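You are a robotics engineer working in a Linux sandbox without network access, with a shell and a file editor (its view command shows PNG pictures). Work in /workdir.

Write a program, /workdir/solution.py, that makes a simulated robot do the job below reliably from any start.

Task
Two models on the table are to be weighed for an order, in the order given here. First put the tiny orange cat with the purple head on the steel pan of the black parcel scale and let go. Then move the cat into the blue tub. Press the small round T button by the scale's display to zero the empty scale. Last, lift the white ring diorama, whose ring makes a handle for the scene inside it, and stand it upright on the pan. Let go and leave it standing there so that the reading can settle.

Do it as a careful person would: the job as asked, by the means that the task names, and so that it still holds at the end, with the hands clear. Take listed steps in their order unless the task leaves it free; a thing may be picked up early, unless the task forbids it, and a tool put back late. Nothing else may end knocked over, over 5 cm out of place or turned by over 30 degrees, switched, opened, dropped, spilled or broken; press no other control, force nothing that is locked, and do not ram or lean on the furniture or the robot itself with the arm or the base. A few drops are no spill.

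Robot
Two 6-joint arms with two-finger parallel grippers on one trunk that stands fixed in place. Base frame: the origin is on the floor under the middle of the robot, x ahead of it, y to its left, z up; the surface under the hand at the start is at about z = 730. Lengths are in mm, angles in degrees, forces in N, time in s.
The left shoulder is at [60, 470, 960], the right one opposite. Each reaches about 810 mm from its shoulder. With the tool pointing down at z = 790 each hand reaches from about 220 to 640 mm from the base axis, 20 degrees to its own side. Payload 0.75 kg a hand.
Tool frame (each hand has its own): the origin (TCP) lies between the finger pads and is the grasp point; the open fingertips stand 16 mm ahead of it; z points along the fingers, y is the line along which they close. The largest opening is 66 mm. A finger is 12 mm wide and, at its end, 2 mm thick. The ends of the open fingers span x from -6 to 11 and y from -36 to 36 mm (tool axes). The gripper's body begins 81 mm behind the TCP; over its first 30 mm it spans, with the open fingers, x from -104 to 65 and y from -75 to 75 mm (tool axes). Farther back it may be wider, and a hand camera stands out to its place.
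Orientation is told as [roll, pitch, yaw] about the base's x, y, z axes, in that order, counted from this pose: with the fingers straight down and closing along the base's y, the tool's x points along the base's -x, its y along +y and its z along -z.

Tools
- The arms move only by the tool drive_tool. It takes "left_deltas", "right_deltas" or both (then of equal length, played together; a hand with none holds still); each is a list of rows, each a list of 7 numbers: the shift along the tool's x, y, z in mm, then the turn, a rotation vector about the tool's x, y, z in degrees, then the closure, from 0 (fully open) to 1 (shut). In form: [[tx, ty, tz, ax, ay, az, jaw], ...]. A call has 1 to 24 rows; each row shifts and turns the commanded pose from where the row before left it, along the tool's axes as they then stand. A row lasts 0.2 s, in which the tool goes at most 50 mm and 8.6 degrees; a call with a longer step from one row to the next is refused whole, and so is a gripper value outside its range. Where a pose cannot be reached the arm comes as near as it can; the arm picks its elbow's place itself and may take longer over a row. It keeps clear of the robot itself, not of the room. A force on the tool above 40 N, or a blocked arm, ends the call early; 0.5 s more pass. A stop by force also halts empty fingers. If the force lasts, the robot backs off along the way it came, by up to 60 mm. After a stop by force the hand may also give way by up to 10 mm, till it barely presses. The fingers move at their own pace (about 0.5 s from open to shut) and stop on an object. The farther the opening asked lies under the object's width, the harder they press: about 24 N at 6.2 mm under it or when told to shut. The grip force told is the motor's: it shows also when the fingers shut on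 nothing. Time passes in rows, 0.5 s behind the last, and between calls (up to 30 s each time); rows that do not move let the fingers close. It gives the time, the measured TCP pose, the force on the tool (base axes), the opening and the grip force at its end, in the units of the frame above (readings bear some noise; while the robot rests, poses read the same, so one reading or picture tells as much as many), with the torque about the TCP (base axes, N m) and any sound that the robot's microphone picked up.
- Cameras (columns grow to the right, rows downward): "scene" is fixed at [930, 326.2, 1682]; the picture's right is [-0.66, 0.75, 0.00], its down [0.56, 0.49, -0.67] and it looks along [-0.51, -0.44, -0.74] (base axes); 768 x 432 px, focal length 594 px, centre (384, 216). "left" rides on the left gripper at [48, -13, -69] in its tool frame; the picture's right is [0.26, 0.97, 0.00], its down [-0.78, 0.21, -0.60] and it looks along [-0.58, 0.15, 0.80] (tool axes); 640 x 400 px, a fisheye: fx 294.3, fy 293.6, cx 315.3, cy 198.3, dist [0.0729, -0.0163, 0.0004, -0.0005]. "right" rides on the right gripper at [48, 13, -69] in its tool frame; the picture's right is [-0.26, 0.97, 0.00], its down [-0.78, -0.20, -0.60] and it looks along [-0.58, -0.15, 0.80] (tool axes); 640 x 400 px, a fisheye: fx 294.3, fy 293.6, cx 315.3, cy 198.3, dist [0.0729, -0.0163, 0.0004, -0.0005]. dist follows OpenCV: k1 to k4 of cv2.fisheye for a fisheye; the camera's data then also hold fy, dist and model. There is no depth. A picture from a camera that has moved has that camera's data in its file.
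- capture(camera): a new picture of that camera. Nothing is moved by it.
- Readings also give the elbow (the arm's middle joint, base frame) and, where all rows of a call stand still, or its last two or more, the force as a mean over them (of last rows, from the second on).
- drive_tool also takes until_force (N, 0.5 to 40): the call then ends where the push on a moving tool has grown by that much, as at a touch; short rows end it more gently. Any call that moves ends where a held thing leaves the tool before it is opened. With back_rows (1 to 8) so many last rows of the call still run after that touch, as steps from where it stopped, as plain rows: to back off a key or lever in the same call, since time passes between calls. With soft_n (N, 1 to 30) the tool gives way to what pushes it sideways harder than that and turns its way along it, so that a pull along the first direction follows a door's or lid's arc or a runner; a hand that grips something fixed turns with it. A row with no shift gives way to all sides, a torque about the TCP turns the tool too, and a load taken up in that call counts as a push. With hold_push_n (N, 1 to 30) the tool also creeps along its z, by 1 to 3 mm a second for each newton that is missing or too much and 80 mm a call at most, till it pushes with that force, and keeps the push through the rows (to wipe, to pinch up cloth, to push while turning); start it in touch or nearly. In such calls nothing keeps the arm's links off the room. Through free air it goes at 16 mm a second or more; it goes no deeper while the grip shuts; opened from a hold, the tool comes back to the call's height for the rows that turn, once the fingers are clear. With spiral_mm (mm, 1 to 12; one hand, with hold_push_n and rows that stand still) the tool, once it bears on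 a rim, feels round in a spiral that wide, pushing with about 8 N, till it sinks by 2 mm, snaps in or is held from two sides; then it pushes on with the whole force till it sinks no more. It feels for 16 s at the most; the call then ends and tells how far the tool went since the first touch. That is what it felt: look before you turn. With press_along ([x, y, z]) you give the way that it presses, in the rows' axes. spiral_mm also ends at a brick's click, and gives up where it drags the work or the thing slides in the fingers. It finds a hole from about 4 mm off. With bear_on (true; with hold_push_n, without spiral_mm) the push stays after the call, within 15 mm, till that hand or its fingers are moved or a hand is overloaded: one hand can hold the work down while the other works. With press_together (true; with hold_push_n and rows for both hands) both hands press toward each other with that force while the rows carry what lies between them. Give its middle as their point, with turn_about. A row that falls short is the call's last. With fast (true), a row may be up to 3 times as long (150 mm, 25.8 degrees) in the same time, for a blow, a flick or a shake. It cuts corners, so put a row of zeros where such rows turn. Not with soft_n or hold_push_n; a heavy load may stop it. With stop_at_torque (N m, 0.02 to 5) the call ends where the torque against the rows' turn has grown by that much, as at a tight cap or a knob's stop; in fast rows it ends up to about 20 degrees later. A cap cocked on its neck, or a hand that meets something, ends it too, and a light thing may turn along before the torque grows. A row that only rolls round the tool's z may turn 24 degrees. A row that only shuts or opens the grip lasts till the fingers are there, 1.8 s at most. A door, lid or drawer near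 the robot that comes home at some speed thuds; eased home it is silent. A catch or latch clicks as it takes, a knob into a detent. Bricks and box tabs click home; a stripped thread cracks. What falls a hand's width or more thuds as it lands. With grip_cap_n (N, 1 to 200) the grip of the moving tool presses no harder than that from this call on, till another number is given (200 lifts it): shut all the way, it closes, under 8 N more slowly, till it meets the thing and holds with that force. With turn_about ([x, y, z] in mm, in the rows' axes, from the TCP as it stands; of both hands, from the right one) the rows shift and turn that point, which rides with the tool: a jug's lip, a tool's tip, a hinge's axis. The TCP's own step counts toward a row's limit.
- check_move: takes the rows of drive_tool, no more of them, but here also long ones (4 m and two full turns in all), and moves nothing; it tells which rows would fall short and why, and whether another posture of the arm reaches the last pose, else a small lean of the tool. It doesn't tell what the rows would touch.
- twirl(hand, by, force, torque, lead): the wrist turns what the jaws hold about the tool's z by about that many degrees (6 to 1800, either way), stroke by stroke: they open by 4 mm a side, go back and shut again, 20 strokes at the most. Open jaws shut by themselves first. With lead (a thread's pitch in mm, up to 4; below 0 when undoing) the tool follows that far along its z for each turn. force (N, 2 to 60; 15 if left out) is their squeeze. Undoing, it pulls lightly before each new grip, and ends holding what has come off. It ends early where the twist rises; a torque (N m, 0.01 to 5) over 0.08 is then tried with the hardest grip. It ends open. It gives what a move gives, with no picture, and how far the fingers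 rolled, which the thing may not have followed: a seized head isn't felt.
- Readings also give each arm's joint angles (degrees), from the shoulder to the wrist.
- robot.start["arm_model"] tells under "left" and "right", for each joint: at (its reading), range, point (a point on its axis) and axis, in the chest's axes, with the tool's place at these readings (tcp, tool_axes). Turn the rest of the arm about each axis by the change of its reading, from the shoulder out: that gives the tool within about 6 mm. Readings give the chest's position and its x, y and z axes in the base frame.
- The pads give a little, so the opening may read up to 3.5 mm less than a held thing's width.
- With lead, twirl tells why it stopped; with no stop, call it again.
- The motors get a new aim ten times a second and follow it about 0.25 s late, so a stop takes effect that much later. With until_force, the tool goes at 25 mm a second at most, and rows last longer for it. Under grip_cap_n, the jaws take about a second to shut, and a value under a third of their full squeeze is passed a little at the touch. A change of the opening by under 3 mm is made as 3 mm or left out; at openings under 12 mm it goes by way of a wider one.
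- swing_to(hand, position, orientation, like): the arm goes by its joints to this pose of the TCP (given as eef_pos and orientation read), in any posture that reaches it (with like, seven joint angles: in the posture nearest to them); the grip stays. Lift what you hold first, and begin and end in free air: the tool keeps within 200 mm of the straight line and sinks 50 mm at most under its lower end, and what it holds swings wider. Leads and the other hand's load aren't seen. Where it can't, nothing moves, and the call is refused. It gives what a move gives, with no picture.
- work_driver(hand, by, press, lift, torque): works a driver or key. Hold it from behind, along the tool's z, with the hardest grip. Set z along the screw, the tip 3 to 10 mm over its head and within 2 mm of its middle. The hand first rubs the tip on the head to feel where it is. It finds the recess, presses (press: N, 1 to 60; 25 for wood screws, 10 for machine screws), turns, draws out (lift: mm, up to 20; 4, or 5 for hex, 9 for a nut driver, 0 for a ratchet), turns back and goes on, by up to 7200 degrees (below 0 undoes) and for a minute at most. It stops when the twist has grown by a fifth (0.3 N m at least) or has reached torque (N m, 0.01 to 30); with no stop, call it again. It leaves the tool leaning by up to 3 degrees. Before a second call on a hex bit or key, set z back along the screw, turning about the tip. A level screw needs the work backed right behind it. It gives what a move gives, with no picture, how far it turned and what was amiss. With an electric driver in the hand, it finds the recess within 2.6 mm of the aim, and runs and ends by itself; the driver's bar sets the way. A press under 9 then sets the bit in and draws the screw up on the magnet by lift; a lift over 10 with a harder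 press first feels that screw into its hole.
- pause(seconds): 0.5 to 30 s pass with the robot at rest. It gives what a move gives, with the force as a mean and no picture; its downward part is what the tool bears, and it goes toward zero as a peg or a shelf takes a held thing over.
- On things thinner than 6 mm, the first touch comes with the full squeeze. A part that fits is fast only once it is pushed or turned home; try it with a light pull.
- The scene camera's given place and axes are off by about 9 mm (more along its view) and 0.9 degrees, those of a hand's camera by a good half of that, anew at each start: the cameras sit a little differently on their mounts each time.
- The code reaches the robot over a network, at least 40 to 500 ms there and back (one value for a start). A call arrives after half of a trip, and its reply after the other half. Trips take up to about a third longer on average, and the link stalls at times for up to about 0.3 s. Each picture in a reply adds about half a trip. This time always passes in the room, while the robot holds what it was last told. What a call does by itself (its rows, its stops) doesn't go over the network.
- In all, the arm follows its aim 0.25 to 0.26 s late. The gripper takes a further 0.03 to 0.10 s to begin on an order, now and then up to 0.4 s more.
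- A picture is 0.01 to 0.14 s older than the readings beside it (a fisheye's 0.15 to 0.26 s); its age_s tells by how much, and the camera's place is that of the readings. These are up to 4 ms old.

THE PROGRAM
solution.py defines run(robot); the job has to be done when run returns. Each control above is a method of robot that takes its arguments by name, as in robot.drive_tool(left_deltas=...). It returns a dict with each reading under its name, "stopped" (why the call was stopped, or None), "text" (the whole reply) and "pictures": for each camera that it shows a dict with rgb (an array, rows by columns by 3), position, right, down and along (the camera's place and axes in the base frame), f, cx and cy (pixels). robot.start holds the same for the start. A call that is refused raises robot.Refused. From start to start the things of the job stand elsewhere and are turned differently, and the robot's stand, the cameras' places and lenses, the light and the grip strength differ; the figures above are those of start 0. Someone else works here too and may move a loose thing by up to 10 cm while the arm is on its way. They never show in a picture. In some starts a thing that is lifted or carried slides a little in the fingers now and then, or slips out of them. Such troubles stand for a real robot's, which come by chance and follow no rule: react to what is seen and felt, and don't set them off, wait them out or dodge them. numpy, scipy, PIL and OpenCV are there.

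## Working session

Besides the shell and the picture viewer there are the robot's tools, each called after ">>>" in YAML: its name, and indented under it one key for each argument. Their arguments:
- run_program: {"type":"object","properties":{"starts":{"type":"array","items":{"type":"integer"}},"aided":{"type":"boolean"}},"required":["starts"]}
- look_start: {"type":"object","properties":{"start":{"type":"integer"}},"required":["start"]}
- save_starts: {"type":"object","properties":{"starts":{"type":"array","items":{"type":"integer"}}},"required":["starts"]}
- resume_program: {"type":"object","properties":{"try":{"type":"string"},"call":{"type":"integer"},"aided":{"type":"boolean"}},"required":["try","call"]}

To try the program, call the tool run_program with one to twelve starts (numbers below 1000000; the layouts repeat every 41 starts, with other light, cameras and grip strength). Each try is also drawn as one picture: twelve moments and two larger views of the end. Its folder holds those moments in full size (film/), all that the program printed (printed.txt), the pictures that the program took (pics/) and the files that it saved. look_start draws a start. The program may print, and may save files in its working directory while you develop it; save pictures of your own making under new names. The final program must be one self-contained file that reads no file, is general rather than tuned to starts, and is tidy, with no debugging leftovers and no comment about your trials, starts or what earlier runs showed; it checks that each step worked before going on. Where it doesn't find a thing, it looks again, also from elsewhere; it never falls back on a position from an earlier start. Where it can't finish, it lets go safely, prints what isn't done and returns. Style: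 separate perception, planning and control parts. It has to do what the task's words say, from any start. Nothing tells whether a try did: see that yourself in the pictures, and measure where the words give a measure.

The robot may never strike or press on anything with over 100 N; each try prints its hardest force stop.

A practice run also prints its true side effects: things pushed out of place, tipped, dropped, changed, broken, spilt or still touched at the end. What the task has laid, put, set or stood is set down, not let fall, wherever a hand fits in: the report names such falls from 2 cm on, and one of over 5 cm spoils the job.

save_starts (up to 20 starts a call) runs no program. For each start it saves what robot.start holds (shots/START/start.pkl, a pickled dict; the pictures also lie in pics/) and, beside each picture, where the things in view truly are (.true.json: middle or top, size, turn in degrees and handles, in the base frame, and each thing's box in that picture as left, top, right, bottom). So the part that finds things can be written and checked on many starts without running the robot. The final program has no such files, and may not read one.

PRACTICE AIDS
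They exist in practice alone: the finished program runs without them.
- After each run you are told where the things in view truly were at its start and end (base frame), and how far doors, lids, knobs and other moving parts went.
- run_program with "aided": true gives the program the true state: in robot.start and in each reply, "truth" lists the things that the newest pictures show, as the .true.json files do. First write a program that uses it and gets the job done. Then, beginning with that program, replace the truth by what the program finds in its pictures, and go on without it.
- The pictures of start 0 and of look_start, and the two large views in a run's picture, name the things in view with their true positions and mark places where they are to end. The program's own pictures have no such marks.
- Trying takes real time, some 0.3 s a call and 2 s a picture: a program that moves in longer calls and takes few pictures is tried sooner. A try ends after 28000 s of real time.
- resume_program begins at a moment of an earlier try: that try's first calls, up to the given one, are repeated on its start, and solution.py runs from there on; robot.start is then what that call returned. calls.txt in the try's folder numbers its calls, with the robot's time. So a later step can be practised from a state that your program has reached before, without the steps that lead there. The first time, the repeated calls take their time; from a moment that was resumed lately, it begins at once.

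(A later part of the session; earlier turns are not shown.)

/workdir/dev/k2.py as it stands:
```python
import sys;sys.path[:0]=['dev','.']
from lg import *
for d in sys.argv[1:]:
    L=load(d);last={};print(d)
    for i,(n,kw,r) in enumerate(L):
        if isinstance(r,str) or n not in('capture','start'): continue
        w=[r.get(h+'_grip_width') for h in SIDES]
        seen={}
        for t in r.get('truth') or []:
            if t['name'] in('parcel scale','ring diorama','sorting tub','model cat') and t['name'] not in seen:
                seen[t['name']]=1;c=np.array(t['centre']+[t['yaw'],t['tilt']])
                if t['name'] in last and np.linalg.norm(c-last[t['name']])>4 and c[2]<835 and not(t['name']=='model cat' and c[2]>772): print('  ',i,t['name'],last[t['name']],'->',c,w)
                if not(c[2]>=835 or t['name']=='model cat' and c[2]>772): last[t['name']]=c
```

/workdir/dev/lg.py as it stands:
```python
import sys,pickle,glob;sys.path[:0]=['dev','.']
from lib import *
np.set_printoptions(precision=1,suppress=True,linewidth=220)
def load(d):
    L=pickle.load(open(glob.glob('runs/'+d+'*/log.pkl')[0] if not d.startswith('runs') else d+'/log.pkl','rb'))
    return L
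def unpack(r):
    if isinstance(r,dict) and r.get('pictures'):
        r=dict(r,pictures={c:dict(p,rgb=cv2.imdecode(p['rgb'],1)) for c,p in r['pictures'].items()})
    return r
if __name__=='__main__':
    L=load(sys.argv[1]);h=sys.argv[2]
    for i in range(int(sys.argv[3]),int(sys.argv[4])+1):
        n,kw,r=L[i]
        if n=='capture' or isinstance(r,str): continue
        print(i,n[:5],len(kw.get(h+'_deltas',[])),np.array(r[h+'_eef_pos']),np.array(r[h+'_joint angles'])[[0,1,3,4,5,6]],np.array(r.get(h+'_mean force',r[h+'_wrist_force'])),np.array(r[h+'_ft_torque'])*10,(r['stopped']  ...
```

>>> run_program:
  starts: [1,5,10,11,14,19,21,30,31,33,35,58]
  aided: true

```text
start 1: the program ran to its end; ended at 380 s after 166 calls; force stops 0; side effects: none; picture: runs/011_start1/film.png
truly, at the start (base frame, mm): model cat middle [378.0, -3.0, 750.0], turned 83.0 degrees; parcel scale pan top [438.0, -170.0, 748.0], turned -90.0 degrees; sorting tub middle [736.0, -272.0, 770.0], turned 79.0 degrees; parcel scale tare button middle [334.0, -225.0, 749.0], slid to -0.0 (shut 0.0, open 2.0); ring diorama middle [566.0, 12.0, 829.0], turned 39.0 degrees; model mushroom middle [465.0, 173.0, 761.0], turned -105.0 degrees; model turtle middle [386.0, 192.0, 738.0], turned -121.0 degrees; model penguin middle [385.0, 250.0, 747.0], turned -144.0 degrees; model frog middle [450.0, 240.0, 745.0], turned -142.0 degrees; parcel scale middle [420.0, -170.0, 739.0], turned -90.0 degrees; model crystal middle [495.0, 279.0, 751.0], turned -139.0 degrees; first jointed lizard sixth link middle [610.0, 152.0, 735.0], turned to -14.0 degrees (shut -30.0, open 30.0); second jointed lizard sixth link middle [645.0, 120.0, 735.0], turned to -14.0 degrees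 (shut -30.0, open 30.0); first jointed lizard fifth link middle [638.0, 164.0, 736.0], turned to -22.0 degrees (shut -30.0, open 30.0); second jointed lizard fifth link middle [672.0, 121.0, 735.0], turned to -22.0 degrees (shut -30.0, open 30.0); first jointed lizard fourth link middle [660.0, 183.0, 736.0], turned to -16.0 degrees (shut -30.0, open 30.0)
truly, at the end (base frame, mm): model cat middle [664.0, -269.0, 754.0], turned 90.0 degrees; parcel scale pan top [438.0, -170.0, 748.0], turned -90.0 degrees; sorting tub middle [736.0, -272.0, 770.0], turned 79.0 degrees; parcel scale tare button middle [334.0, -225.0, 749.0], slid to -0.0 (shut 0.0, open 2.0); ring diorama middle [439.0, -170.0, 847.0], turned -60.0 degrees; model penguin middle [385.0, 250.0, 747.0], turned -144.0 degrees; model crystal middle [495.0, 279.0, 751.0], turned -139.0 degrees; model frog middle [450.0, 240.0, 745.0], turned -142.0 degrees; model turtle middle [386.0, 192.0, 738.0], turned -121.0 degrees; model mushroom middle [465.0, 173.0, 761.0], turned -105.0 degrees; parcel scale middle [420.0, -170.0, 739.0], turned -90.0 degrees
truly, parts that move: parcel scale tare button slides from 0 (shut) to 2 (open) mm: -0 at the start, -0 to 2 on the way, -0 at the end; first jointed lizard sixth link turns from -30 (shut) to 30 (open) degrees: -14 at the start, -14 to -14 on the way, -14 at the end; second jointed lizard sixth link turns from -30 (shut) to 30 (open) degrees: -14 at the start, -14 to -14 on the way, -14 at the end; first jointed lizard fifth link turns from -30 (shut) to 30 (open) degrees: -22 at the start, -22 to -22 on the way, -22 at the end; second jointed lizard fifth link turns from -30 (shut) to 30 (open) degrees: -22 at the start, -22 to -22 on the way, -22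 at the end; first jointed lizard fourth link turns from -30 (shut) to 30 (open) degrees: -16 at the start, -16 to -16 on the way, -16 at the end; first jointed lizard second link turns from -30 (shut) to 30 (open) degrees: 18 at the start, 18 to 18 on the way, 18 at the end; first jointed lizard third link turns from -30 (shut) to 30 (open) degrees: 8 at the start, 8 to 8 on the way, 8 at the end
calls 166, pictures 43, t 380, real 570

start 5: the program ran to its end; ended at 587 s after 250 calls; force stops 0; side effects: none; picture: runs/011_start5/film.png
truly, at the start (base frame, mm): model cat middle [386.0, 105.0, 750.0], turned -159.0 degrees; parcel scale pan top [438.0, -170.0, 748.0], turned -90.0 degrees; sorting tub middle [701.0, -238.0, 770.0], turned 28.0 degrees; parcel scale tare button middle [334.0, -225.0, 749.0], slid to -0.0 (shut 0.0, open 2.0); ring diorama middle [515.0, 72.0, 829.0], turned 11.0 degrees; parcel scale middle [420.0, -170.0, 739.0], turned -90.0 degrees; model turtle middle [386.0, 192.0, 738.0], turned -121.0 degrees; model mushroom middle [465.0, 173.0, 761.0], turned -105.0 degrees; model penguin middle [385.0, 250.0, 747.0], turned -144.0 degrees; model frog middle [450.0, 240.0, 745.0], turned -142.0 degrees; model crystal middle [495.0, 279.0, 751.0], turned -139.0 degrees
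truly, at the end (base frame, mm): model cat middle [725.0, -201.0, 754.0], turned 14.0 degrees; parcel scale pan top [438.0, -170.0, 748.0], turned -90.0 degrees; sorting tub middle [702.0, -238.0, 770.0], turned 28.0 degrees; parcel scale tare button middle [334.0, -225.0, 749.0], slid to -0.0 (shut 0.0, open 2.0); ring diorama middle [439.0, -162.0, 847.0], turned -50.0 degrees; model penguin middle [385.0, 250.0, 747.0], turned -144.0 degrees; model frog middle [450.0, 240.0, 745.0], turned -142.0 degrees; model turtle middle [386.0, 192.0, 738.0], turned -121.0 degrees; model mushroom middle [465.0, 173.0, 761.0], turned -105.0 degrees; parcel scale middle [420.0, -170.0, 739.0], turned -90.0 degrees
truly, parts that move: parcel scale tare button slides from 0 (shut) to 2 (open) mm: -0 at the start, -0 to 2 on the way, -0 at the end; first jointed lizard sixth link turns from -30 (shut) to 30 (open) degrees: -14 at the start, -14 to -14 on the way, -14 at the end; first jointed lizard fifth link turns from -30 (shut) to 30 (open) degrees: -22 at the start, -22 to -22 on the way, -22 at the end; second jointed lizard sixth link turns from -30 (shut) to 30 (open) degrees: -14 at the start, -14 to -14 on the way, -14 at the end; second jointed lizard fifth link turns from -30 (shut) to 30 (open) degrees: -22 at the start, -22 to -22 on the way, -22 at the end; second jointed lizard fourth link turns from -30 (shut) to 30 (open) degrees: -16 at the start, -16 to -16 on the way, -16 at the end; first jointed lizard fourth link turns from -30 (shut) to 30 (open) degrees: -16 at the start, -16 to -16 on the way, -16 at the end; first jointed lizard third link turns from -30 (shut) to 30 (open) degrees: 8 at the start, 8 to 8 on the way, 8 at the end
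Trying again: the cat is not where it was
Trying again: the cat is not where it was
Trying again: stopped in row 7 (left hand): the held thing left the tool; the commanded pose is now the measured one
calls 250, pictures 80, t 587, real 844

start 10: the program ran to its end; ended at 576 s after 233 calls; force stops 0; side effects: none; picture: runs/011_start10/film.png
truly, at the start (base frame, mm): model cat middle [309.0, 108.0, 750.0], turned 6.0 degrees; parcel scale pan top [438.0, -270.0, 748.0], turned -90.0 degrees; sorting tub middle [764.0, -348.0, 770.0], turned 29.0 degrees; parcel scale tare button middle [334.0, -325.0, 749.0], slid to -0.0 (shut 0.0, open 2.0); ring diorama middle [519.0, -58.0, 829.0], turned -151.0 degrees; model turtle middle [386.0, 92.0, 738.0], turned -121.0 degrees; model mushroom middle [465.0, 73.0, 761.0], turned -105.0 degrees; model penguin middle [385.0, 150.0, 747.0], turned -144.0 degrees; parcel scale middle [420.0, -270.0, 739.0], turned -90.0 degrees; model frog middle [450.0, 140.0, 745.0], turned -142.0 degrees; model crystal middle [495.0, 179.0, 751.0], turned -139.0 degrees; first jointed lizard sixth link middle [610.0, 52.0, 735.0], turned to -14.0 degrees (shut -30.0, open 30.0)
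truly, at the end (base frame, mm): model cat middle [684.0, -349.0, 744.0], turned -174.0 degrees; parcel scale pan top [438.0, -270.0, 748.0], turned -90.0 degrees; sorting tub middle [764.0, -348.0, 770.0], turned 29.0 degrees; parcel scale tare button middle [334.0, -325.0, 749.0], slid to -0.0 (shut 0.0, open 2.0); ring diorama middle [437.0, -274.0, 847.0], turned 81.0 degrees; parcel scale middle [420.0, -270.0, 739.0], turned -90.0 degrees; model penguin middle [385.0, 150.0, 747.0], turned -144.0 degrees; model crystal middle [495.0, 179.0, 751.0], turned -139.0 degrees; model frog middle [450.0, 140.0, 745.0], turned -142.0 degrees
truly, parts that move: parcel scale tare button slides from 0 (shut) to 2 (open) mm: -0 at the start, -0 to 2 on the way, -0 at the end; first jointed lizard sixth link turns from -30 (shut) to 30 (open) degrees: -14 at the start, -14 to -14 on the way, -14 at the end; first jointed lizard fifth link turns from -30 (shut) to 30 (open) degrees: -22 at the start, -22 to -22 on the way, -22 at the end; first jointed lizard third link turns from -30 (shut) to 30 (open) degrees: 8 at the start, 8 to 8 on the way, 8 at the end; first jointed lizard fourth link turns from -30 (shut) to 30 (open) degrees: -16 at the start, -16 to -16 on the way, -16 at the end; second jointed lizard sixth link turns from -30 (shut) to 30 (open) degrees: -14 at the start, -14 to -14 on the way, -14 at the end; second jointed lizard fifth link turns from -30 (shut) to 30 (open) degrees: -22 at the start, -22 to -22 on the way, -22 at the end; second jointed lizard fourth link turns from -30 (shut) to 30 (open) degrees: -16 at the start, -16 to -16 on the way, -16 at the end
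Trying again: stopped in row 10 (right hand): the held thing left the tool; the commanded pose is now the measured one
calls 233, pictures 66, t 576, real 824

start 11: the program ran to its end; ended at 556 s after 239 calls; force stops 3, the hardest at 40 N; side effects: none; picture: runs/011_start11/film.png
truly, at the start (base frame, mm): model cat middle [343.0, 131.0, 750.0], turned -30.0 degrees; parcel scale pan top [438.0, -170.0, 748.0], turned -90.0 degrees; sorting tub middle [768.0, -272.0, 770.0], turned -109.0 degrees; parcel scale tare button middle [334.0, -225.0, 749.0], slid to -0.0 (shut 0.0, open 2.0); ring diorama middle [400.0, 37.0, 829.0], turned -5.0 degrees; parcel scale middle [420.0, -170.0, 739.0], turned -90.0 degrees; model mushroom middle [465.0, 173.0, 761.0], turned -105.0 degrees; model turtle middle [386.0, 192.0, 738.0], turned -121.0 degrees; model penguin middle [385.0, 250.0, 747.0], turned -144.0 degrees; model frog middle [450.0, 240.0, 745.0], turned -142.0 degrees
truly, at the end (base frame, mm): model cat middle [650.0, -292.0, 745.0], turned -67.0 degrees; parcel scale pan top [438.0, -170.0, 748.0], turned -90.0 degrees; sorting tub middle [768.0, -272.0, 770.0], turned -109.0 degrees; parcel scale tare button middle [334.0, -225.0, 749.0], slid to -0.0 (shut 0.0, open 2.0); ring diorama middle [438.0, -172.0, 847.0], turned -61.0 degrees; model penguin middle [385.0, 250.0, 747.0], turned -144.0 degrees; model frog middle [450.0, 240.0, 745.0], turned -142.0 degrees; model turtle middle [386.0, 192.0, 738.0], turned -121.0 degrees; model mushroom middle [465.0, 173.0, 761.0], turned -105.0 degrees; parcel scale middle [420.0, -170.0, 739.0], turned -90.0 degrees
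truly, parts that move: parcel scale tare button slides from 0 (shut) to 2 (open) mm: -0 at the start, -0 to 2 on the way, -0 at the end; first jointed lizard sixth link turns from -30 (shut) to 30 (open) degrees: -14 at the start, -14 to -14 on the way, -14 at the end; first jointed lizard fifth link turns from -30 (shut) to 30 (open) degrees: -22 at the start, -22 to -22 on the way, -22 at the end; first jointed lizard fourth link turns from -30 (shut) to 30 (open) degrees: -16 at the start, -16 to -16 on the way, -16 at the end; first jointed lizard third link turns from -30 (shut) to 30 (open) degrees: 8 at the start, 8 to 8 on the way, 8 at the end; first jointed lizard second link turns from -30 (shut) to 30 (open) degrees: 18 at the start, 18 to 18 on the way, 18 at the end; second jointed lizard sixth link turns from -30 (shut) to 30 (open) degrees: -14 at the start, -14 to -14 on the way, -14 at the end; second jointed lizard fifth link turns from -30 (shut) to 30 (open) degrees: -22 at the start, -22 to -22 on the way, -22 at the end
Trying again: stopped in row 4 (right hand): the force on the tool passed its limit at 40 N (the readings are from after the stop); the commanded pose is now the measured one
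Trying again: stopped in row 4 (right hand): the force on the tool passed its limit at 40 N (the readings are from after the stop); the commanded pose is now the measured one
Trying again: stopped in row 3 (right hand): the force on the tool passed its limit at 40 N (the readings are from after the stop); the commanded pose is now the measured one
Trying again: the cat is not where it was
calls 239, pictures 75, t 555, real 847

start 14: the program ran to its end; ended at 499 s after 207 calls; force stops 0; side effects: none; picture: runs/011_start14/film.png
truly, at the start (base frame, mm): model cat middle [426.0, 91.0, 750.0], turned -75.0 degrees; parcel scale pan top [388.0, -170.0, 748.0], turned -90.0 degrees; sorting tub middle [588.0, -261.0, 770.0], turned -2.0 degrees; parcel scale tare button middle [284.0, -225.0, 749.0], slid to -0.0 (shut 0.0, open 2.0); ring diorama middle [395.0, -32.0, 829.0], turned 179.0 degrees; model mushroom middle [415.0, 173.0, 761.0], turned -105.0 degrees; model turtle middle [336.0, 192.0, 738.0], turned -121.0 degrees; model penguin middle [335.0, 250.0, 747.0], turned -144.0 degrees; parcel scale middle [370.0, -170.0, 739.0], turned -90.0 degrees; model frog middle [400.0, 240.0, 745.0], turned -142.0 degrees; model crystal middle [445.0, 279.0, 751.0], turned -139.0 degrees; first jointed lizard sixth link middle [560.0, 152.0, 735.0], turned to -14.0 degrees (shut -30.0, open 30.0); second jointed lizard sixth link middle [595.0, 120.0, 735.0], turned to -14.0 degrees (shut -30.0, open 30.0); first jointed lizard fifth link middle [588.0, 164.0, 736.0], turned to -22.0 degrees (shut -30.0, open 30.0); second jointed lizard fifth link middle [622.0, 121.0, 735.0], turned to -22.0 degrees (shut -30.0, open 30.0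); first jointed lizard fourth link middle [610.0, 183.0, 736.0], turned to -16.0 degrees (shut -30.0, open 30.0)
truly, at the end (base frame, mm): model cat middle [570.0, -265.0, 754.0], turned 73.0 degrees; parcel scale pan top [388.0, -170.0, 748.0], turned -90.0 degrees; sorting tub middle [589.0, -261.0, 770.0], turned -2.0 degrees; parcel scale tare button middle [284.0, -225.0, 749.0], slid to -0.0 (shut 0.0, open 2.0); ring diorama middle [387.0, -173.0, 847.0], turned 80.0 degrees; model penguin middle [335.0, 250.0, 747.0], turned -144.0 degrees; model frog middle [400.0, 240.0, 745.0], turned -142.0 degrees; model turtle middle [336.0, 192.0, 738.0], turned -121.0 degrees; model mushroom middle [415.0, 173.0, 761.0], turned -105.0 degrees; parcel scale middle [370.0, -170.0, 739.0], turned -90.0 degrees
truly, parts that move: parcel scale tare button slides from 0 (shut) to 2 (open) mm: -0 at the start, -0 to 2 on the way, -0 at the end; first jointed lizard sixth link turns from -30 (shut) to 30 (open) degrees: -14 at the start, -14 to -14 on the way, -14 at the end; second jointed lizard sixth link turns from -30 (shut) to 30 (open) degrees: -14 at the start, -14 to -14 on the way, -14 at the end; first jointed lizard fifth link turns from -30 (shut) to 30 (open) degrees: -22 at the start, -22 to -22 on the way, -22 at the end; second jointed lizard fifth link turns from -30 (shut) to 30 (open) degrees: -22 at the start, -22 to -22 on the way, -22 at the end; first jointed lizard fourth link turns from -30 (shut) to 30 (open) degrees: -16 at the start, -16 to -16 on the way, -16 at the end; first jointed lizard second link turns from -30 (shut) to 30 (open) degrees: 18 at the start, 18 to 18 on the way, 18 at the end; first jointed lizard third link turns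 from -30 (shut) to 30 (open) degrees: 8 at the start, 8 to 8 on the way, 8 at the end
Trying again: the cat is not where it was
calls 207, pictures 61, t 499, real 761

start 19: the program ran to its end; ended at 427 s after 174 calls; force stops 0; side effects: none; picture: runs/011_start19/film.png
truly, at the start (base frame, mm): model cat middle [359.0, 75.0, 750.0], turned 35.0 degrees; parcel scale pan top [438.0, -170.0, 748.0], turned -90.0 degrees; sorting tub middle [752.0, -291.0, 770.0], turned -118.0 degrees; parcel scale tare button middle [334.0, -225.0, 749.0], slid to -0.0 (shut 0.0, open 2.0); ring diorama middle [538.0, 45.0, 829.0], turned -142.0 degrees; model turtle middle [386.0, 192.0, 738.0], turned -121.0 degrees; model mushroom middle [465.0, 173.0, 761.0], turned -105.0 degrees; parcel scale middle [420.0, -170.0, 739.0], turned -90.0 degrees; model penguin middle [385.0, 250.0, 747.0], turned -144.0 degrees; model frog middle [450.0, 240.0, 745.0], turned -142.0 degrees; model crystal middle [495.0, 279.0, 751.0], turned -139.0 degrees
truly, at the end (base frame, mm): model cat middle [730.0, -277.0, 754.0], turned 140.0 degrees; parcel scale pan top [438.0, -170.0, 748.0], turned -90.0 degrees; sorting tub middle [752.0, -291.0, 770.0], turned -118.0 degrees; parcel scale tare button middle [334.0, -225.0, 749.0], slid to -0.0 (shut 0.0, open 2.0); ring diorama middle [438.0, -170.0, 847.0], turned 120.0 degrees; model penguin middle [385.0, 250.0, 747.0], turned -144.0 degrees; model crystal middle [495.0, 279.0, 751.0], turned -139.0 degrees; model frog middle [450.0, 240.0, 745.0], turned -142.0 degrees; model turtle middle [386.0, 192.0, 738.0], turned -121.0 degrees; model mushroom middle [465.0, 173.0, 761.0], turned -105.0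 degrees; parcel scale middle [420.0, -170.0, 739.0], turned -90.0 degrees
truly, parts that move: parcel scale tare button slides from 0 (shut) to 2 (open) mm: -0 at the start, -0 to 2 on the way, -0 at the end; first jointed lizard sixth link turns from -30 (shut) to 30 (open) degrees: -14 at the start, -14 to -14 on the way, -14 at the end; first jointed lizard fifth link turns from -30 (shut) to 30 (open) degrees: -22 at the start, -22 to -22 on the way, -22 at the end; first jointed lizard fourth link turns from -30 (shut) to 30 (open) degrees: -16 at the start, -16 to -16 on the way, -16 at the end; first jointed lizard third link turns from -30 (shut) to 30 (open) degrees: 8 at the start, 8 to 8 on the way, 8 at the end; first jointed lizard second link turns from -30 (shut) to 30 (open) degrees: 18 at the start, 18 to 18 on the way, 18 at the end; second jointed lizard sixth link turns from -30 (shut) to 30 (open) degrees: -14 at the start, -14 to -14 on the way, -14 at the end; second jointed lizard fifth link turns from -30 (shut) to 30 (open) degrees: -22 at the start, -22 to -22 on the way, -22 at the end
Trying again: the cat is not where it was
calls 174, pictures 48, t 427, real 647

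start 21: the program ran to its end; ended at 531 s after 242 calls; force stops 0; side effects: none; picture: runs/011_start21/film.png
truly, at the start (base frame, mm): model cat middle [320.0, 82.0, 750.0], turned -126.0 degrees; parcel scale pan top [388.0, -220.0, 748.0], turned -90.0 degrees; sorting tub middle [650.0, -301.0, 770.0], turned -92.0 degrees; parcel scale tare button middle [284.0, -275.0, 749.0], slid to -0.0 (shut 0.0, open 2.0); ring diorama middle [508.0, 35.0, 829.0], turned -7.0 degrees; model mushroom middle [415.0, 123.0, 761.0], turned -105.0 degrees; model turtle middle [336.0, 142.0, 738.0], turned -121.0 degrees; model penguin middle [335.0, 200.0, 747.0], turned -144.0 degrees; model frog middle [400.0, 190.0, 745.0], turned -142.0 degrees; model crystal middle [445.0, 229.0, 751.0], turned -139.0 degrees; first jointed lizard sixth link middle [560.0, 102.0, 735.0], turned to -14.0 degrees (shut -30.0, open 30.0); second jointed lizard sixth link middle [595.0, 70.0, 735.0], turned to -14.0 degrees (shut -30.0, open 30.0); first jointed lizard fifth link middle [588.0, 114.0, 736.0], turned to -22.0 degrees (shut -30.0, open 30.0); parcel scale middle [370.0, -220.0, 739.0], turned -90.0 degrees; first jointed lizard fourth link middle [610.0, 133.0, 736.0], turned to -16.0 degrees (shut -30.0, open 30.0); first jointed lizard third link middle [624.0, 158.0, 737.0], turned to 8.0 degrees (shut -30.0, open 30.0)
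truly, at the end (base frame, mm): model cat middle [630.0, -282.0, 754.0], turned -172.0 degrees; parcel scale pan top [388.0, -220.0, 748.0], turned -90.0 degrees; sorting tub middle [650.0, -301.0, 770.0], turned -92.0 degrees; parcel scale tare button middle [284.0, -275.0, 749.0], slid to -0.0 (shut 0.0, open 2.0); ring diorama middle [388.0, -221.0, 847.0], turned 20.0 degrees; parcel scale middle [370.0, -220.0, 739.0], turned -90.0 degrees; model crystal middle [445.0, 229.0, 751.0], turned -139.0 degrees; model penguin middle [335.0, 200.0, 747.0], turned -144.0 degrees; model frog middle [400.0, 190.0, 745.0], turned -142.0 degrees; model turtle middle [336.0, 142.0, 738.0], turned -121.0 degrees; model mushroom middle [415.0, 123.0, 761.0], turned -105.0 degrees
truly, parts that move: parcel scale tare button slides from 0 (shut) to 2 (open) mm: -0 at the start, -0 to 2 on the way, -0 at the end; first jointed lizard sixth link turns from -30 (shut) to 30 (open) degrees: -14 at the start, -14 to -14 on the way, -14 at the end; second jointed lizard sixth link turns from -30 (shut) to 30 (open) degrees: -14 at the start, -14 to -14 on the way, -14 at the end; first jointed lizard fifth link turns from -30 (shut) to 30 (open) degrees: -22 at the start, -22 to -22 on the way, -22 at the end; first jointed lizard fourth link turns from -30 (shut) to 30 (open) degrees: -16 at the start, -16 to -16 on the way, -16 at the end; first jointed lizard third link turns from -30 (shut) to 30 (open) degrees: 8 at the start, 8 to 8 on the way, 8 at the end; first jointed lizard second link turns from -30 (shut) to 30 (open) degrees: 18 at the start, 18 to 18 on the way, 18 at the end; first jointed lizard first link turns from -30 (shut) to 30 (open) degrees: 14 at the start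, 14 to 14 on the way, 14 at the end
Trying again: stopped in row 10 (left hand): the held thing left the tool; the commanded pose is now the measured one
calls 242, pictures 76, t 531, real 809

start 30: the program ran to its end; ended at 662 s after 283 calls; force stops 0; side effects: none; picture: runs/011_start30/film.png
truly, at the start (base frame, mm): model cat middle [324.0, 115.0, 750.0], turned 143.0 degrees; parcel scale pan top [438.0, -170.0, 748.0], turned -90.0 degrees; sorting tub middle [754.0, -253.0, 770.0], turned -146.0 degrees; parcel scale tare button middle [334.0, -225.0, 749.0], slid to -0.0 (shut 0.0, open 2.0); ring diorama middle [375.0, -16.0, 829.0], turned 2.0 degrees; parcel scale middle [420.0, -170.0, 739.0], turned -90.0 degrees; model mushroom middle [465.0, 173.0, 761.0], turned -105.0 degrees; model turtle middle [386.0, 192.0, 738.0], turned -121.0 degrees; model penguin middle [385.0, 250.0, 747.0], turned -144.0 degrees; model frog middle [450.0, 240.0, 745.0], turned -142.0 degrees; model crystal middle [495.0, 279.0, 751.0], turned -139.0 degrees; first jointed lizard sixth link middle [610.0, 152.0, 735.0], turned to -14.0 degrees (shut -30.0, open 30.0); second jointed lizard sixth link middle [645.0, 120.0, 735.0], turned to -14.0 degrees (shut -30.0, open 30.0); first jointed lizard fifth link middle [638.0, 164.0, 736.0], turned to -22.0 degrees (shut -30.0, open 30.0); second jointed lizard fifth link middle [672.0, 121.0, 735.0], turned to -22.0 degrees (shut -30.0, open 30.0); first jointed lizard fourth link middle [660.0, 183.0, 736.0], turned to -16.0 degrees (shut -30.0, open 30.0)
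truly, at the end (base frame, mm): model cat middle [686.0, -220.0, 754.0], turned -174.0 degrees; parcel scale pan top [438.0, -170.0, 748.0], turned -90.0 degrees; sorting tub middle [754.0, -253.0, 770.0], turned -146.0 degrees; parcel scale tare button middle [334.0, -225.0, 749.0], slid to -0.0 (shut 0.0, open 2.0); ring diorama middle [438.0, -172.0, 847.0], turned -41.0 degrees; model penguin middle [385.0, 250.0, 747.0], turned -144.0 degrees; model crystal middle [495.0, 279.0, 751.0], turned -139.0 degrees; model frog middle [450.0, 240.0, 745.0], turned -142.0 degrees; model turtle middle [386.0, 192.0, 738.0], turned -121.0 degrees; model mushroom middle [465.0, 173.0, 761.0], turned -105.0 degrees; parcel scale middle [420.0, -170.0, 739.0], turned -90.0 degrees
truly, parts that move: parcel scale tare button slides from 0 (shut) to 2 (open) mm: -0 at the start, -0 to 2 on the way, -0 at the end; first jointed lizard sixth link turns from -30 (shut) to 30 (open) degrees: -14 at the start, -14 to -14 on the way, -14 at the end; second jointed lizard sixth link turns from -30 (shut) to 30 (open) degrees: -14 at the start, -14 to -14 on the way, -14 at the end; first jointed lizard fifth link turns from -30 (shut) to 30 (open) degrees: -22 at the start, -22 to -22 on the way, -22 at the end; second jointed lizard fifth link turns from -30 (shut) to 30 (open) degrees: -22 at the start, -22 to -22 on the way, -22 at the end; first jointed lizard fourth link turns from -30 (shut) to 30 (open) degrees: -16 at the start, -16 to -16 on the way, -16 at the end; first jointed lizard second link turns from -30 (shut) to 30 (open) degrees: 18 at the start, 18 to 18 on the way, 18 at the end; first jointed lizard third link turns from -30 (shut) to 30 (open) degrees: 8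 at the start, 8 to 8 on the way, 8 at the end
Trying again: the cat is not where it was
calls 283, pictures 87, t 662, real 954

start 31: the program ran to its end; ended at 484 s after 197 calls; force stops 0; side effects: none; picture: runs/011_start31/film.png
truly, at the start (base frame, mm): model cat middle [317.0, 222.0, 750.0], turned 134.0 degrees; parcel scale pan top [438.0, -170.0, 748.0], turned -90.0 degrees; sorting tub middle [746.0, -265.0, 770.0], turned -155.0 degrees; parcel scale tare button middle [334.0, -225.0, 749.0], slid to -0.0 (shut 0.0, open 2.0); ring diorama middle [426.0, 35.0, 829.0], turned 151.0 degrees; model mushroom middle [465.0, 173.0, 761.0], turned -105.0 degrees; model turtle middle [386.0, 192.0, 738.0], turned -121.0 degrees; model penguin middle [385.0, 250.0, 747.0], turned -144.0 degrees; model frog middle [450.0, 240.0, 745.0], turned -142.0 degrees; model crystal middle [495.0, 279.0, 751.0], turned -139.0 degrees; parcel scale middle [420.0, -170.0, 739.0], turned -90.0 degrees; first jointed lizard sixth link middle [610.0, 152.0, 735.0], turned to -14.0 degrees (shut -30.0, open 30.0); first jointed lizard fifth link middle [638.0, 164.0, 736.0], turned to -22.0 degrees (shut -30.0, open 30.0); second jointed lizard sixth link middle [645.0, 120.0, 735.0], turned to -14.0 degrees (shut -30.0, open 30.0); first jointed lizard fourth link middle [660.0, 183.0, 736.0], turned to -16.0 degrees (shut -30.0, open 30.0); second jointed lizard fifth link middle [672.0, 121.0, 735.0], turned to -22.0 degrees (shut -30.0, open 30.0)
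truly, at the end (base frame, mm): model cat middle [711.0, -186.0, 744.0], turned -22.0 degrees; parcel scale pan top [438.0, -170.0, 748.0], turned -90.0 degrees; sorting tub middle [746.0, -265.0, 770.0], turned -155.0 degrees; parcel scale tare button middle [334.0, -225.0, 749.0], slid to -0.0 (shut 0.0, open 2.0); ring diorama middle [438.0, -160.0, 847.0], turned 111.0 degrees; model penguin middle [385.0, 250.0, 747.0], turned -144.0 degrees; model crystal middle [495.0, 279.0, 751.0], turned -139.0 degrees; model frog middle [450.0, 240.0, 745.0], turned -142.0 degrees; model turtle middle [386.0, 192.0, 738.0], turned -121.0 degrees; model mushroom middle [465.0, 173.0, 761.0], turned -105.0 degrees; parcel scale middle [420.0, -170.0, 739.0], turned -90.0 degrees
truly, parts that move: parcel scale tare button slides from 0 (shut) to 2 (open) mm: -0 at the start, -0 to 2 on the way, -0 at the end; first jointed lizard sixth link turns from -30 (shut) to 30 (open) degrees: -14 at the start, -14 to -14 on the way, -14 at the end; first jointed lizard fifth link turns from -30 (shut) to 30 (open) degrees: -22 at the start, -22 to -22 on the way, -22 at the end; second jointed lizard sixth link turns from -30 (shut) to 30 (open) degrees: -14 at the start, -14 to -14 on the way, -14 at the end; first jointed lizard fourth link turns from -30 (shut) to 30 (open) degrees: -16 at the start, -16 to -16 on the way, -16 at the end; second jointed lizard fifth link turns from -30 (shut) to 30 (open) degrees: -22 at the start, -22 to -22 on the way, -22 at the end; first jointed lizard third link turns from -30 (shut) to 30 (open) degrees: 8 at the start, 8 to 8 on the way, 8 at the end; first jointed lizard second link turns from -30 (shut) to 30 (open) degrees: 18 at the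 start, 18 to 18 on the way, 18 at the end
Trying again: the cat is not where it was
calls 197, pictures 64, t 484, real 699

start 33: the program ran to its end; ended at 528 s after 207 calls; force stops 0; side effects: none; picture: runs/011_start33/film.png
truly, at the start (base frame, mm): model cat middle [332.0, 221.0, 750.0], turned 4.0 degrees; parcel scale pan top [438.0, -170.0, 748.0], turned -90.0 degrees; sorting tub middle [771.0, -283.0, 770.0], turned 154.0 degrees; parcel scale tare button middle [334.0, -225.0, 749.0], slid to -0.0 (shut 0.0, open 2.0); ring diorama middle [480.0, 16.0, 829.0], turned 32.0 degrees; model mushroom middle [465.0, 173.0, 761.0], turned -105.0 degrees; model turtle middle [386.0, 192.0, 738.0], turned -121.0 degrees; model penguin middle [385.0, 250.0, 747.0], turned -144.0 degrees; parcel scale middle [420.0, -170.0, 739.0], turned -90.0 degrees; model frog middle [450.0, 240.0, 745.0], turned -142.0 degrees; model crystal middle [495.0, 279.0, 751.0], turned -139.0 degrees; first jointed lizard sixth link middle [610.0, 152.0, 735.0], turned to -14.0 degrees (shut -30.0, open 30.0); second jointed lizard sixth link middle [645.0, 120.0, 735.0], turned to -14.0 degrees (shut -30.0, open 30.0); first jointed lizard fifth link middle [638.0, 164.0, 736.0], turned to -22.0 degrees (shut -30.0, open 30.0); second jointed lizard fifth link middle [672.0, 121.0, 735.0], turned to -22.0 degrees (shut -30.0, open 30.0); first jointed lizard fourth link middle [660.0, 183.0, 736.0], turned to -16.0 degrees (shut -30.0, open 30.0)
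truly, at the end (base frame, mm): model cat middle [699.0, -325.0, 754.0], turned 87.0 degrees; parcel scale pan top [438.0, -170.0, 748.0], turned -90.0 degrees; sorting tub middle [769.0, -283.0, 770.0], turned 154.0 degrees; parcel scale tare button middle [334.0, -225.0, 749.0], slid to -0.0 (shut 0.0, open 2.0); ring diorama middle [437.0, -172.0, 847.0], turned -60.0 degrees; model penguin middle [385.0, 250.0, 747.0], turned -144.0 degrees; model crystal middle [495.0, 279.0, 751.0], turned -139.0 degrees; model frog middle [450.0, 240.0, 745.0], turned -142.0 degrees; model turtle middle [386.0, 192.0, 738.0], turned -121.0 degrees; model mushroom middle [465.0, 173.0, 761.0], turned -105.0 degrees; parcel scale middle [420.0, -170.0, 739.0], turned -90.0 degrees
truly, parts that move: parcel scale tare button slides from 0 (shut) to 2 (open) mm: -0 at the start, -0 to 2 on the way, -0 at the end; first jointed lizard sixth link turns from -30 (shut) to 30 (open) degrees: -14 at the start, -14 to -14 on the way, -14 at the end; second jointed lizard sixth link turns from -30 (shut) to 30 (open) degrees: -14 at the start, -14 to -14 on the way, -14 at the end; first jointed lizard fifth link turns from -30 (shut) to 30 (open) degrees: -22 at the start, -22 to -22 on the way, -22 at the end; second jointed lizard fifth link turns from -30 (shut) to 30 (open) degrees: -22 at the start, -22 to -22 on the way, -22 at the end; first jointed lizard fourth link turns from -30 (shut) to 30 (open) degrees: -16 at the start, -16 to -16 on the way, -16 at the end; second jointed lizard fourth link turns from -30 (shut) to 30 (open) degrees: -16 at the start, -16 to -16 on the way, -16 at the end; first jointed lizard third link turns from -30 (shut) to 30 (open) degrees: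 8 at the start, 8 to 8 on the way, 8 at the end
calls 207, pictures 61, t 527, real 790

start 35: the program ran to its end; ended at 713 s after 254 calls; force stops 0; side effects: none; picture: runs/011_start35/film.png
truly, at the start (base frame, mm): model cat middle [279.0, 262.0, 750.0], turned -14.0 degrees; parcel scale pan top [388.0, -170.0, 748.0], turned -90.0 degrees; sorting tub middle [676.0, -229.0, 770.0], turned 1.0 degrees; parcel scale tare button middle [284.0, -225.0, 749.0], slid to -0.0 (shut 0.0, open 2.0); ring diorama middle [396.0, -21.0, 829.0], turned -1.0 degrees; parcel scale middle [370.0, -170.0, 739.0], turned -90.0 degrees; model mushroom middle [415.0, 173.0, 761.0], turned -105.0 degrees; model turtle middle [336.0, 192.0, 738.0], turned -121.0 degrees; model penguin middle [335.0, 250.0, 747.0], turned -144.0 degrees; model frog middle [400.0, 240.0, 745.0], turned -142.0 degrees; model crystal middle [445.0, 279.0, 751.0], turned -139.0 degrees; first jointed lizard sixth link middle [560.0, 152.0, 735.0], turned to -14.0 degrees (shut -30.0, open 30.0)
truly, at the end (base frame, mm): model cat middle [713.0, -227.0, 754.0], turned 102.0 degrees; parcel scale pan top [388.0, -170.0, 748.0], turned -90.0 degrees; sorting tub middle [676.0, -229.0, 770.0], turned 1.0 degrees; parcel scale tare button middle [284.0, -225.0, 749.0], slid to -0.0 (shut 0.0, open 2.0); ring diorama middle [396.0, -21.0, 829.0], turned -1.0 degrees; model crystal middle [445.0, 279.0, 751.0], turned -139.0 degrees; model penguin middle [335.0, 250.0, 747.0], turned -144.0 degrees; model frog middle [400.0, 240.0, 745.0], turned -142.0 degrees; model turtle middle [336.0, 192.0, 738.0], turned -121.0 degrees; model mushroom middle [415.0,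 173.0, 761.0], turned -105.0 degrees; parcel scale middle [370.0, -170.0, 739.0], turned -90.0 degrees
truly, parts that move: parcel scale tare button slides from 0 (shut) to 2 (open) mm: -0 at the start, -0 to 2 on the way, -0 at the end; first jointed lizard sixth link turns from -30 (shut) to 30 (open) degrees: -14 at the start, -14 to -14 on the way, -14 at the end; first jointed lizard fifth link turns from -30 (shut) to 30 (open) degrees: -22 at the start, -22 to -22 on the way, -22 at the end; first jointed lizard third link turns from -30 (shut) to 30 (open) degrees: 8 at the start, 8 to 8 on the way, 8 at the end; first jointed lizard second link turns from -30 (shut) to 30 (open) degrees: 18 at the start, 18 to 18 on the way, 18 at the end; first jointed lizard fourth link turns from -30 (shut) to 30 (open) degrees: -16 at the start, -16 to -16 on the way, -16 at the end; second jointed lizard sixth link turns from -30 (shut) to 30 (open) degrees: -14 at the start, -14 to -14 on the way, -14 at the end; second jointed lizard fifth link turns from -30 (shut) to 30 (open) degrees: -22 at the start, -22 to -22 on the way, -22 at the end
Trying again: the ring is not where it was
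Trying again: no grip on the ring was found
Trying again: no grip on the ring was found
Trying again: no grip on the ring was found
Trying again: no grip on the ring was found
Trying again: no grip on the ring was found
Trying again: no grip on the ring was found
Trying again: no grip on the ring was found
Trying again: no grip on the ring was found
Trying again: no grip on the ring was found
Trying again: no grip on the ring was found
Trying again: no grip on the ring was found
Trying again: no grip on the ring was found
Trying again: no grip on the ring was found
Not done (no grip on the ring was found): stand the ring on the pan.
calls 254, pictures 83, t 713, real 1012

start 58: the program ran to its end; ended at 516 s after 234 calls; force stops 0; side effects: none; picture: runs/011_start58/film.png
truly, at the start (base frame, mm): model cat middle [324.0, 109.0, 750.0], turned -8.0 degrees; parcel scale pan top [438.0, -220.0, 748.0], turned -90.0 degrees; sorting tub middle [769.0, -293.0, 770.0], turned 159.0 degrees; parcel scale tare button middle [334.0, -275.0, 749.0], slid to -0.0 (shut 0.0, open 2.0); ring diorama middle [395.0, -32.0, 829.0], turned -36.0 degrees; model mushroom middle [465.0, 123.0, 761.0], turned -105.0 degrees; model turtle middle [386.0, 142.0, 738.0], turned -121.0 degrees; model penguin middle [385.0, 200.0, 747.0], turned -144.0 degrees; model frog middle [450.0, 190.0, 745.0], turned -142.0 degrees; parcel scale middle [420.0, -220.0, 739.0], turned -90.0 degrees; model crystal middle [495.0, 229.0, 751.0], turned -139.0 degrees; first jointed lizard sixth link middle [610.0, 102.0, 735.0], turned to -14.0 degrees (shut -30.0, open 30.0); first jointed lizard fifth link middle [638.0, 114.0, 736.0], turned to -22.0 degrees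 (shut -30.0, open 30.0); second jointed lizard sixth link middle [645.0, 70.0, 735.0], turned to -14.0 degrees (shut -30.0, open 30.0); first jointed lizard fourth link middle [660.0, 133.0, 736.0], turned to -16.0 degrees (shut -30.0, open 30.0); second jointed lizard fifth link middle [672.0, 71.0, 735.0], turned to -22.0 degrees (shut -30.0, open 30.0)
truly, at the end (base frame, mm): model cat middle [711.0, -343.0, 754.0], turned -115.0 degrees; parcel scale pan top [438.0, -220.0, 748.0], turned -90.0 degrees; sorting tub middle [769.0, -293.0, 770.0], turned 159.0 degrees; parcel scale tare button middle [334.0, -275.0, 749.0], slid to -0.0 (shut 0.0, open 2.0); ring diorama middle [440.0, -220.0, 847.0], turned -49.0 degrees; parcel scale middle [420.0, -220.0, 739.0], turned -90.0 degrees; model penguin middle [385.0, 200.0, 747.0], turned -144.0 degrees; model crystal middle [495.0, 229.0, 751.0], turned -139.0 degrees; model frog middle [450.0, 190.0, 745.0], turned -142.0 degrees; model turtle middle [386.0, 142.0, 738.0], turned -121.0 degrees; model mushroom middle [465.0, 123.0, 761.0], turned -105.0 degrees
truly, parts that move: parcel scale tare button slides from 0 (shut) to 2 (open) mm: -0 at the start, -0 to 2 on the way, -0 at the end; first jointed lizard sixth link turns from -30 (shut) to 30 (open) degrees: -14 at the start, -14 to -14 on the way, -14 at the end; first jointed lizard fifth link turns from -30 (shut) to 30 (open) degrees: -22 at the start, -22 to -22 on the way, -22 at the end; second jointed lizard sixth link turns from -30 (shut) to 30 (open) degrees: -14 at the start, -14 to -14 on the way, -14 at the end; first jointed lizard fourth link turns from -30 (shut) to 30 (open) degrees: -16 at the start, -16 to -16 on the way,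 -16 at the end; second jointed lizard fifth link turns from -30 (shut) to 30 (open) degrees: -22 at the start, -22 to -22 on the way, -22 at the end; first jointed lizard third link turns from -30 (shut) to 30 (open) degrees: 8 at the start, 8 to 8 on the way, 8 at the end; first jointed lizard second link turns from -30 (shut) to 30 (open) degrees: 18 at the start, 18 to 18 on the way, 18 at the end
Trying again: stopped in row 8 (right hand): the held thing left the tool; the commanded pose is now the measured one
calls 234, pictures 68, t 516, real 789
```

```bash
cd /workdir && export OMP_NUM_THREADS=1 && python3 dev/k2.py runs/011_start{5,10,21,58,11,35} | sed 's/\[None, None\]//; s/  */ /g'; for s in 5 10 21 58; do echo == $s; grep -v "feel\|\] path\|view" runs/011_start$s/notes.txt | grep -B3 -A7 "STOPPED" | grep -v "setback in" | cut -c1-130| sed 's/  */ /g'; done
```

```text
runs/011_start5
 105 model cat [ 386. 105. 750. -159. 0.] -> [ 416. -128. 768. 133. 0.] 
 152 model cat [ 416. -128. 768. 133. 0.] -> [ 725. -201. 754. 14. 0.] 
runs/011_start10
 85 model cat [309. 108. 750. 6. 0.] -> [ 438. -269. 768. -136. 0.] 
 125 model cat [ 438. -269. 768. -136. 0.] -> [ 684. -349. 744. -174. 99.] 
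 174 ring diorama [ 519. -58. 829. -151. 0.] -> [ 532. -49. 829. -155. 0.] 
runs/011_start21
 78 model cat [ 320. 82. 750. -126. 0.] -> [ 388. -221. 768. -162. 0.] 
 111 model cat [ 388. -221. 768. -162. 0.] -> [ 630. -282. 754. -172. 0.] 
 166 ring diorama [508. 35. 829. -7. 0.] -> [532. 34. 829. -7. 0.] 
 198 ring diorama [532. 34. 829. -7. 0.] -> [369. -64. 829. -21. 0.] 
runs/011_start58
 67 model cat [324. 109. 750. -8. 0.] -> [ 314. 141. 750. -108. 0.] 
 114 model cat [ 314. 141. 750. -108. 0.] -> [ 438. -236. 768. 154. 0.] 
 144 model cat [ 438. -236. 768. 154. 0.] -> [ 711. -343. 754. -115. 0.] 
runs/011_start11
 84 model cat [343. 131. 750. -30. 0.] -> [ 393. -127. 768. -50. 0.] 
 93 model cat [ 393. -127. 768. -50. 0.] -> [ 372. -210. 768. -37. 0.] 
 124 model cat [ 372. -210. 768. -37. 0.] -> [ 437. -171. 768. -35. 0.] 
 171 model cat [ 437. -171. 768. -35. 0.] -> [ 650. -292. 745. -67. 95.] 
runs/011_start35
 83 model cat [279. 262. 750. -14. 0.] -> [304. 111. 750. -9. 0.] 
 133 model cat [304. 111. 750. -9. 0.] -> [ 390. -175. 768. -124. 0.] 
 179 model cat [ 390. -175. 768. -124. 0.] -> [ 713. -227. 754. 102. 0.] 
== 5
[202 t473] follow left pace 10 err [-0.2 -2.3 0.7] F [-9. 14. 3.] elbow 64 w 66.0 
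[203 t475] follow left pace 10 err [ 0. 0.6 -1.7] F [ 2. -4. 4.] elbow 64 w 66.0 
[204 t478] grip left 0 -> 43.6 
[205 t480] STOPPED stopped in row 7 (left hand): the held thing left the tool; the commanded pose is now the measured one
[206 t482] grip left 66 -> 65.5 
[206 t482] grip left 66 -> 65.5 
[210 t498] follow left pace 45 err [ 1. -0. 2.5] F [ 6. -2. 5.] elbow 49 w 65.5 
[211 t498] digest left ff3 ring*[-2. 0.3] tub[0.6 0.6] 
[211 t498] pick_up ring left pos [513.2 72.5 926.6] az/tilt [10.8 65. ] q [ -57.5 51.8 65.5 74.5 58.6 -107.7] (0.2s)
[211 t498] grip left 66 -> 65.5 
== 10
[167 t419] follow right pace 10 err [-1.8 -1. -2.3] F [-17. -14. -1.] elbow 48 w 66.0 
[168 t420] follow right pace 10 err [ 0.4 1.3 -0. ] F [-8. -8. 1.] elbow 47 w 66.0 
[169 t424] grip right 0 -> 43.3 
[170 t426] STOPPED stopped in row 10 (right hand): the held thing left the tool; the commanded pose is now the measured one
[171 t428] grip right 66 -> 66.0 
[171 t428] grip right 66 -> 66.0 
[173 t435] follow right pace 45 err [0.6 4.8 4.1] F [2. 3. 3.] elbow 45 w 66.0 
[174 t435] digest right ff3 
[175 t435] digest scene ff0 scale[ 417. -274.] ring*[-5. -2.9] tub[-2.6 -3. ] cat[2.3 5.6]LYING 
[175 t435] grip right 66 -> 66.0 
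== 21
[158 t353] follow left pace 10 err [ 0.4 1.1 -2. ] F [-14. 18. -2.] elbow 48 w 66.0 
[159 t355] follow left pace 10 err [ 0.9 0.2 -0. ] F [-14. 19. -2.] elbow 47 w 66.0 
[160 t357] grip left 0 -> 43.2 
[161 t360] STOPPED stopped in row 10 (left hand): the held thing left the tool; the commanded pose is now the measured one
[162 t362] grip left 66 -> 66.0 
[162 t362] grip left 66 -> 66.0 
[165 t374] follow left pace 45 err [-0.2 1.5 -1.7] F [-6. 2. 3.] elbow 34 w 66.0 
[166 t374] digest left ff3 ring*[-2.1 -6.1] 
[166 t374] pick_up ring left pos [532. 27.6 925.8] az/tilt [-7. 40.] q [-51.4 55.1 45.8 35.8 52.7 -59.1] RELAY (5.1s)
[166 t374] grip left 66 -> 66.0 
== 58
[187 t418] set_down right pos [ 433. -222.3 940.3] az/tilt [ 60. -10.] q [ 35.5 37.7 64.6 -3. 84.7 -27. ] nodes 3 (0.2s)
[188 t423] follow right pace 26 err [-1.1 1.7 -6.2] F [19. 20. 1.] elbow 48 w 43.7 
[189 t423] digest right ff3 scale[-6.4 -4.5] 
[190 t426] STOPPED stopped in row 8 (right hand): the held thing left the tool; the commanded pose is now the measured one
[191 t428] grip right 66 -> 65.9 
[191 t428] grip right 66 -> 65.9 
[195 t442] follow right pace 45 err [-0.5 -2.2 -0.8] F [ 3. 11. -2.] elbow 141 w 65.9 
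[196 t442] digest right ff3 scale[-6.4 -4.5] tub[-7.1 -8.9] 
[197 t442] digest scene ff0 ring*[-5.7 -8.8] tub[ -7.6 -10.2] cat[-6.7 -9. ] 
[197 t442] grip right 66 -> 65.9 
```

```bash
cd /workdir && grep -v "feel\|view\|grip right 66\|grip left 66" runs/011_start35/notes.txt | grep -A34 "press " | tail -n +12 | cut -c1-150| sed 's/  */ /g'; grep "pick_up\|ring\*\|path.*NONE" runs/011_start35/notes.txt | cut -c1-130 | sed 's/  */ /g' | head -30
```

```text
[194 t521] follow right pace 45 err [-0.4 0.4 -0.5] F [13. 9. -5.] elbow 98 w 65.8 
[195 t521] digest right ff3 scale[3.4 2.5] 
[196 t525] follow right pace 45 err [ 0.8 -0.7 -0.8] F [10. 10. -5.] elbow 112 w 65.8 
[197 t525] digest right ff3 scale[3.4 2.5] 
[198 t530] follow right pace 10 err [ 0.1 -0.5 0.4] F [2. 2. 8.] elbow 113 w 65.8 
[199 t530] digest right ff3 scale[3.4 2.5] 
[200 t533] grip right 0 -> 0.0 
[201 t535] follow right pace 10 err [-0.5 0.5 -0. ] F [3. 3. 7.] elbow 114 w 0.0 
[202 t537] follow right pace 10 err [-0.6 -0.1 -0.5] F [-0. 1. 6.] elbow 114 w 0.0 
[204 t540] SOUND heard: click
[207 t544] lower 8 steps, at -6.7 of first, 14.3 over last 
[208 t549] follow right pace 10 err [-2.6 -2.8 -3.1] F [ -1. -2. -11.] elbow 113 w 0.0 
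[209 t551] path right 3 (0.0s)
[209 t551] pick_up ring right pos [371.6 -24. 925. ] az/tilt [ 1. 10.] q [58.9 46.1 53.9 -9.4 73.7 61.2] (0.9s)
[209 t551] path right 3 (0.1s)
[210 t556] follow right pace 45 err [-0.7 -1.4 -1.5] F [ -9. -13. -2.] elbow 90 w 65.8 
[211 t556] digest right ff3 scale[3.4 2.5] 
[212 t556] digest scene ff0 scale[3.4 2.5] tub[ 3.6 -1.2] cat[ 2.6 -6.1] 
[213 t561] follow right pace 45 err [0.2 0. 0.2] F [-11. -17. -4.] elbow 68 w 65.8 
[214 t561] digest right ff3 scale[3.4 2.5] ring*[4.4 2.8] tub[ 3.6 -1.1] 
[214 t561] pick_up None (2.8s)
[214 t561] path right 3 (0.1s)
[216 t575] follow right pace 45 err [-1.7 0.5 1.3] F [-6. -7. 2.] elbow 51 w 65.8 
[217 t575] digest right ff3 ring*[5. 3.1] tub[ 3.6 -1.1] 
[0 t0] digest left ff1 scale[ 379. -176.] ring*[404. -25.] tub[ 685. -235.] cat*[285. 251.] 
[44 t158] digest left ff3 ring*[-26.4 -6.3] tub[ 2.8 -6.3] cat[ 6.8 -5.1] 
[48 t174] pick_up cat left pos [288.9 255.4 750. ] az/tilt [-40. 0.] q [-41.7 31.7 119.8 -0.9 33.2 -3. ] RELAY (17.1s)
[83 t262] pick_up cat right pos [310.2 109.3 752.2] az/tilt [70. 20.] q [67.4 69.1 46.3 1.6 43.7 -3.4] (3.4s)
[113 t329] path right NONE (2.9s)
[142 t408] pick_up cat right pos [ 397.9 -173.2 770.1] az/tilt [160. 40.] q [ 29.6 63.2 62.3 28.2 83. -140.2] (2.7s)
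[209 t551] pick_up ring right pos [371.6 -24. 925. ] az/tilt [ 1. 10.] q [58.9 46.1 53.9 -9.4 73.7 61.2] (0.9s)
[214 t561] digest right ff3 scale[3.4 2.5] ring*[4.4 2.8] tub[ 3.6 -1.1] 
[214 t561] pick_up None (2.8s)
[217 t575] digest right ff3 ring*[5. 3.1] tub[ 3.6 -1.1] 
[217 t575] pick_up None (2.8s)
[225 t604] digest right ff3 scale[3.5 2.5] ring*[4.8 3. ] tub[ 3.6 -1. ] 
[225 t604] pick_up None (3.1s)
[232 t630] digest right ff3 ring*[4.3 3. ] scale[3.4 2.6] 
[232 t630] pick_up None (2.9s)
[234 t637] digest right ff3 ring*[4.2 2.9] scale[3.4 2.6] 
[234 t637] pick_up None (3.0s)
[236 t644] digest right ff3 ring*[4.1 2.9] 
[236 t644] pick_up None (3.1s)
[238 t651] digest right ff3 ring*[4.1 2.9] 
[238 t651] pick_up None (3.2s)
[241 t664] digest right ff3 scale[3.4 2.6] ring*[4.2 2.9] 
[241 t664] pick_up None (2.9s)
[243 t670] digest right ff3 scale[3.4 2.6] ring*[4.3 3. ] 
[243 t670] pick_up None (2.7s)
[245 t677] digest right ff3 scale[3.4 2.6] ring*[4.2 3. ] 
[245 t677] pick_up None (2.8s)
[247 t683] digest right ff3 scale[3.4 2.6] ring*[4.2 3. ] tub[ 3.7 -0.9] 
[247 t683] pick_up None (2.8s)
[249 t690] digest right ff3 ring*[4.2 3. ] 
```

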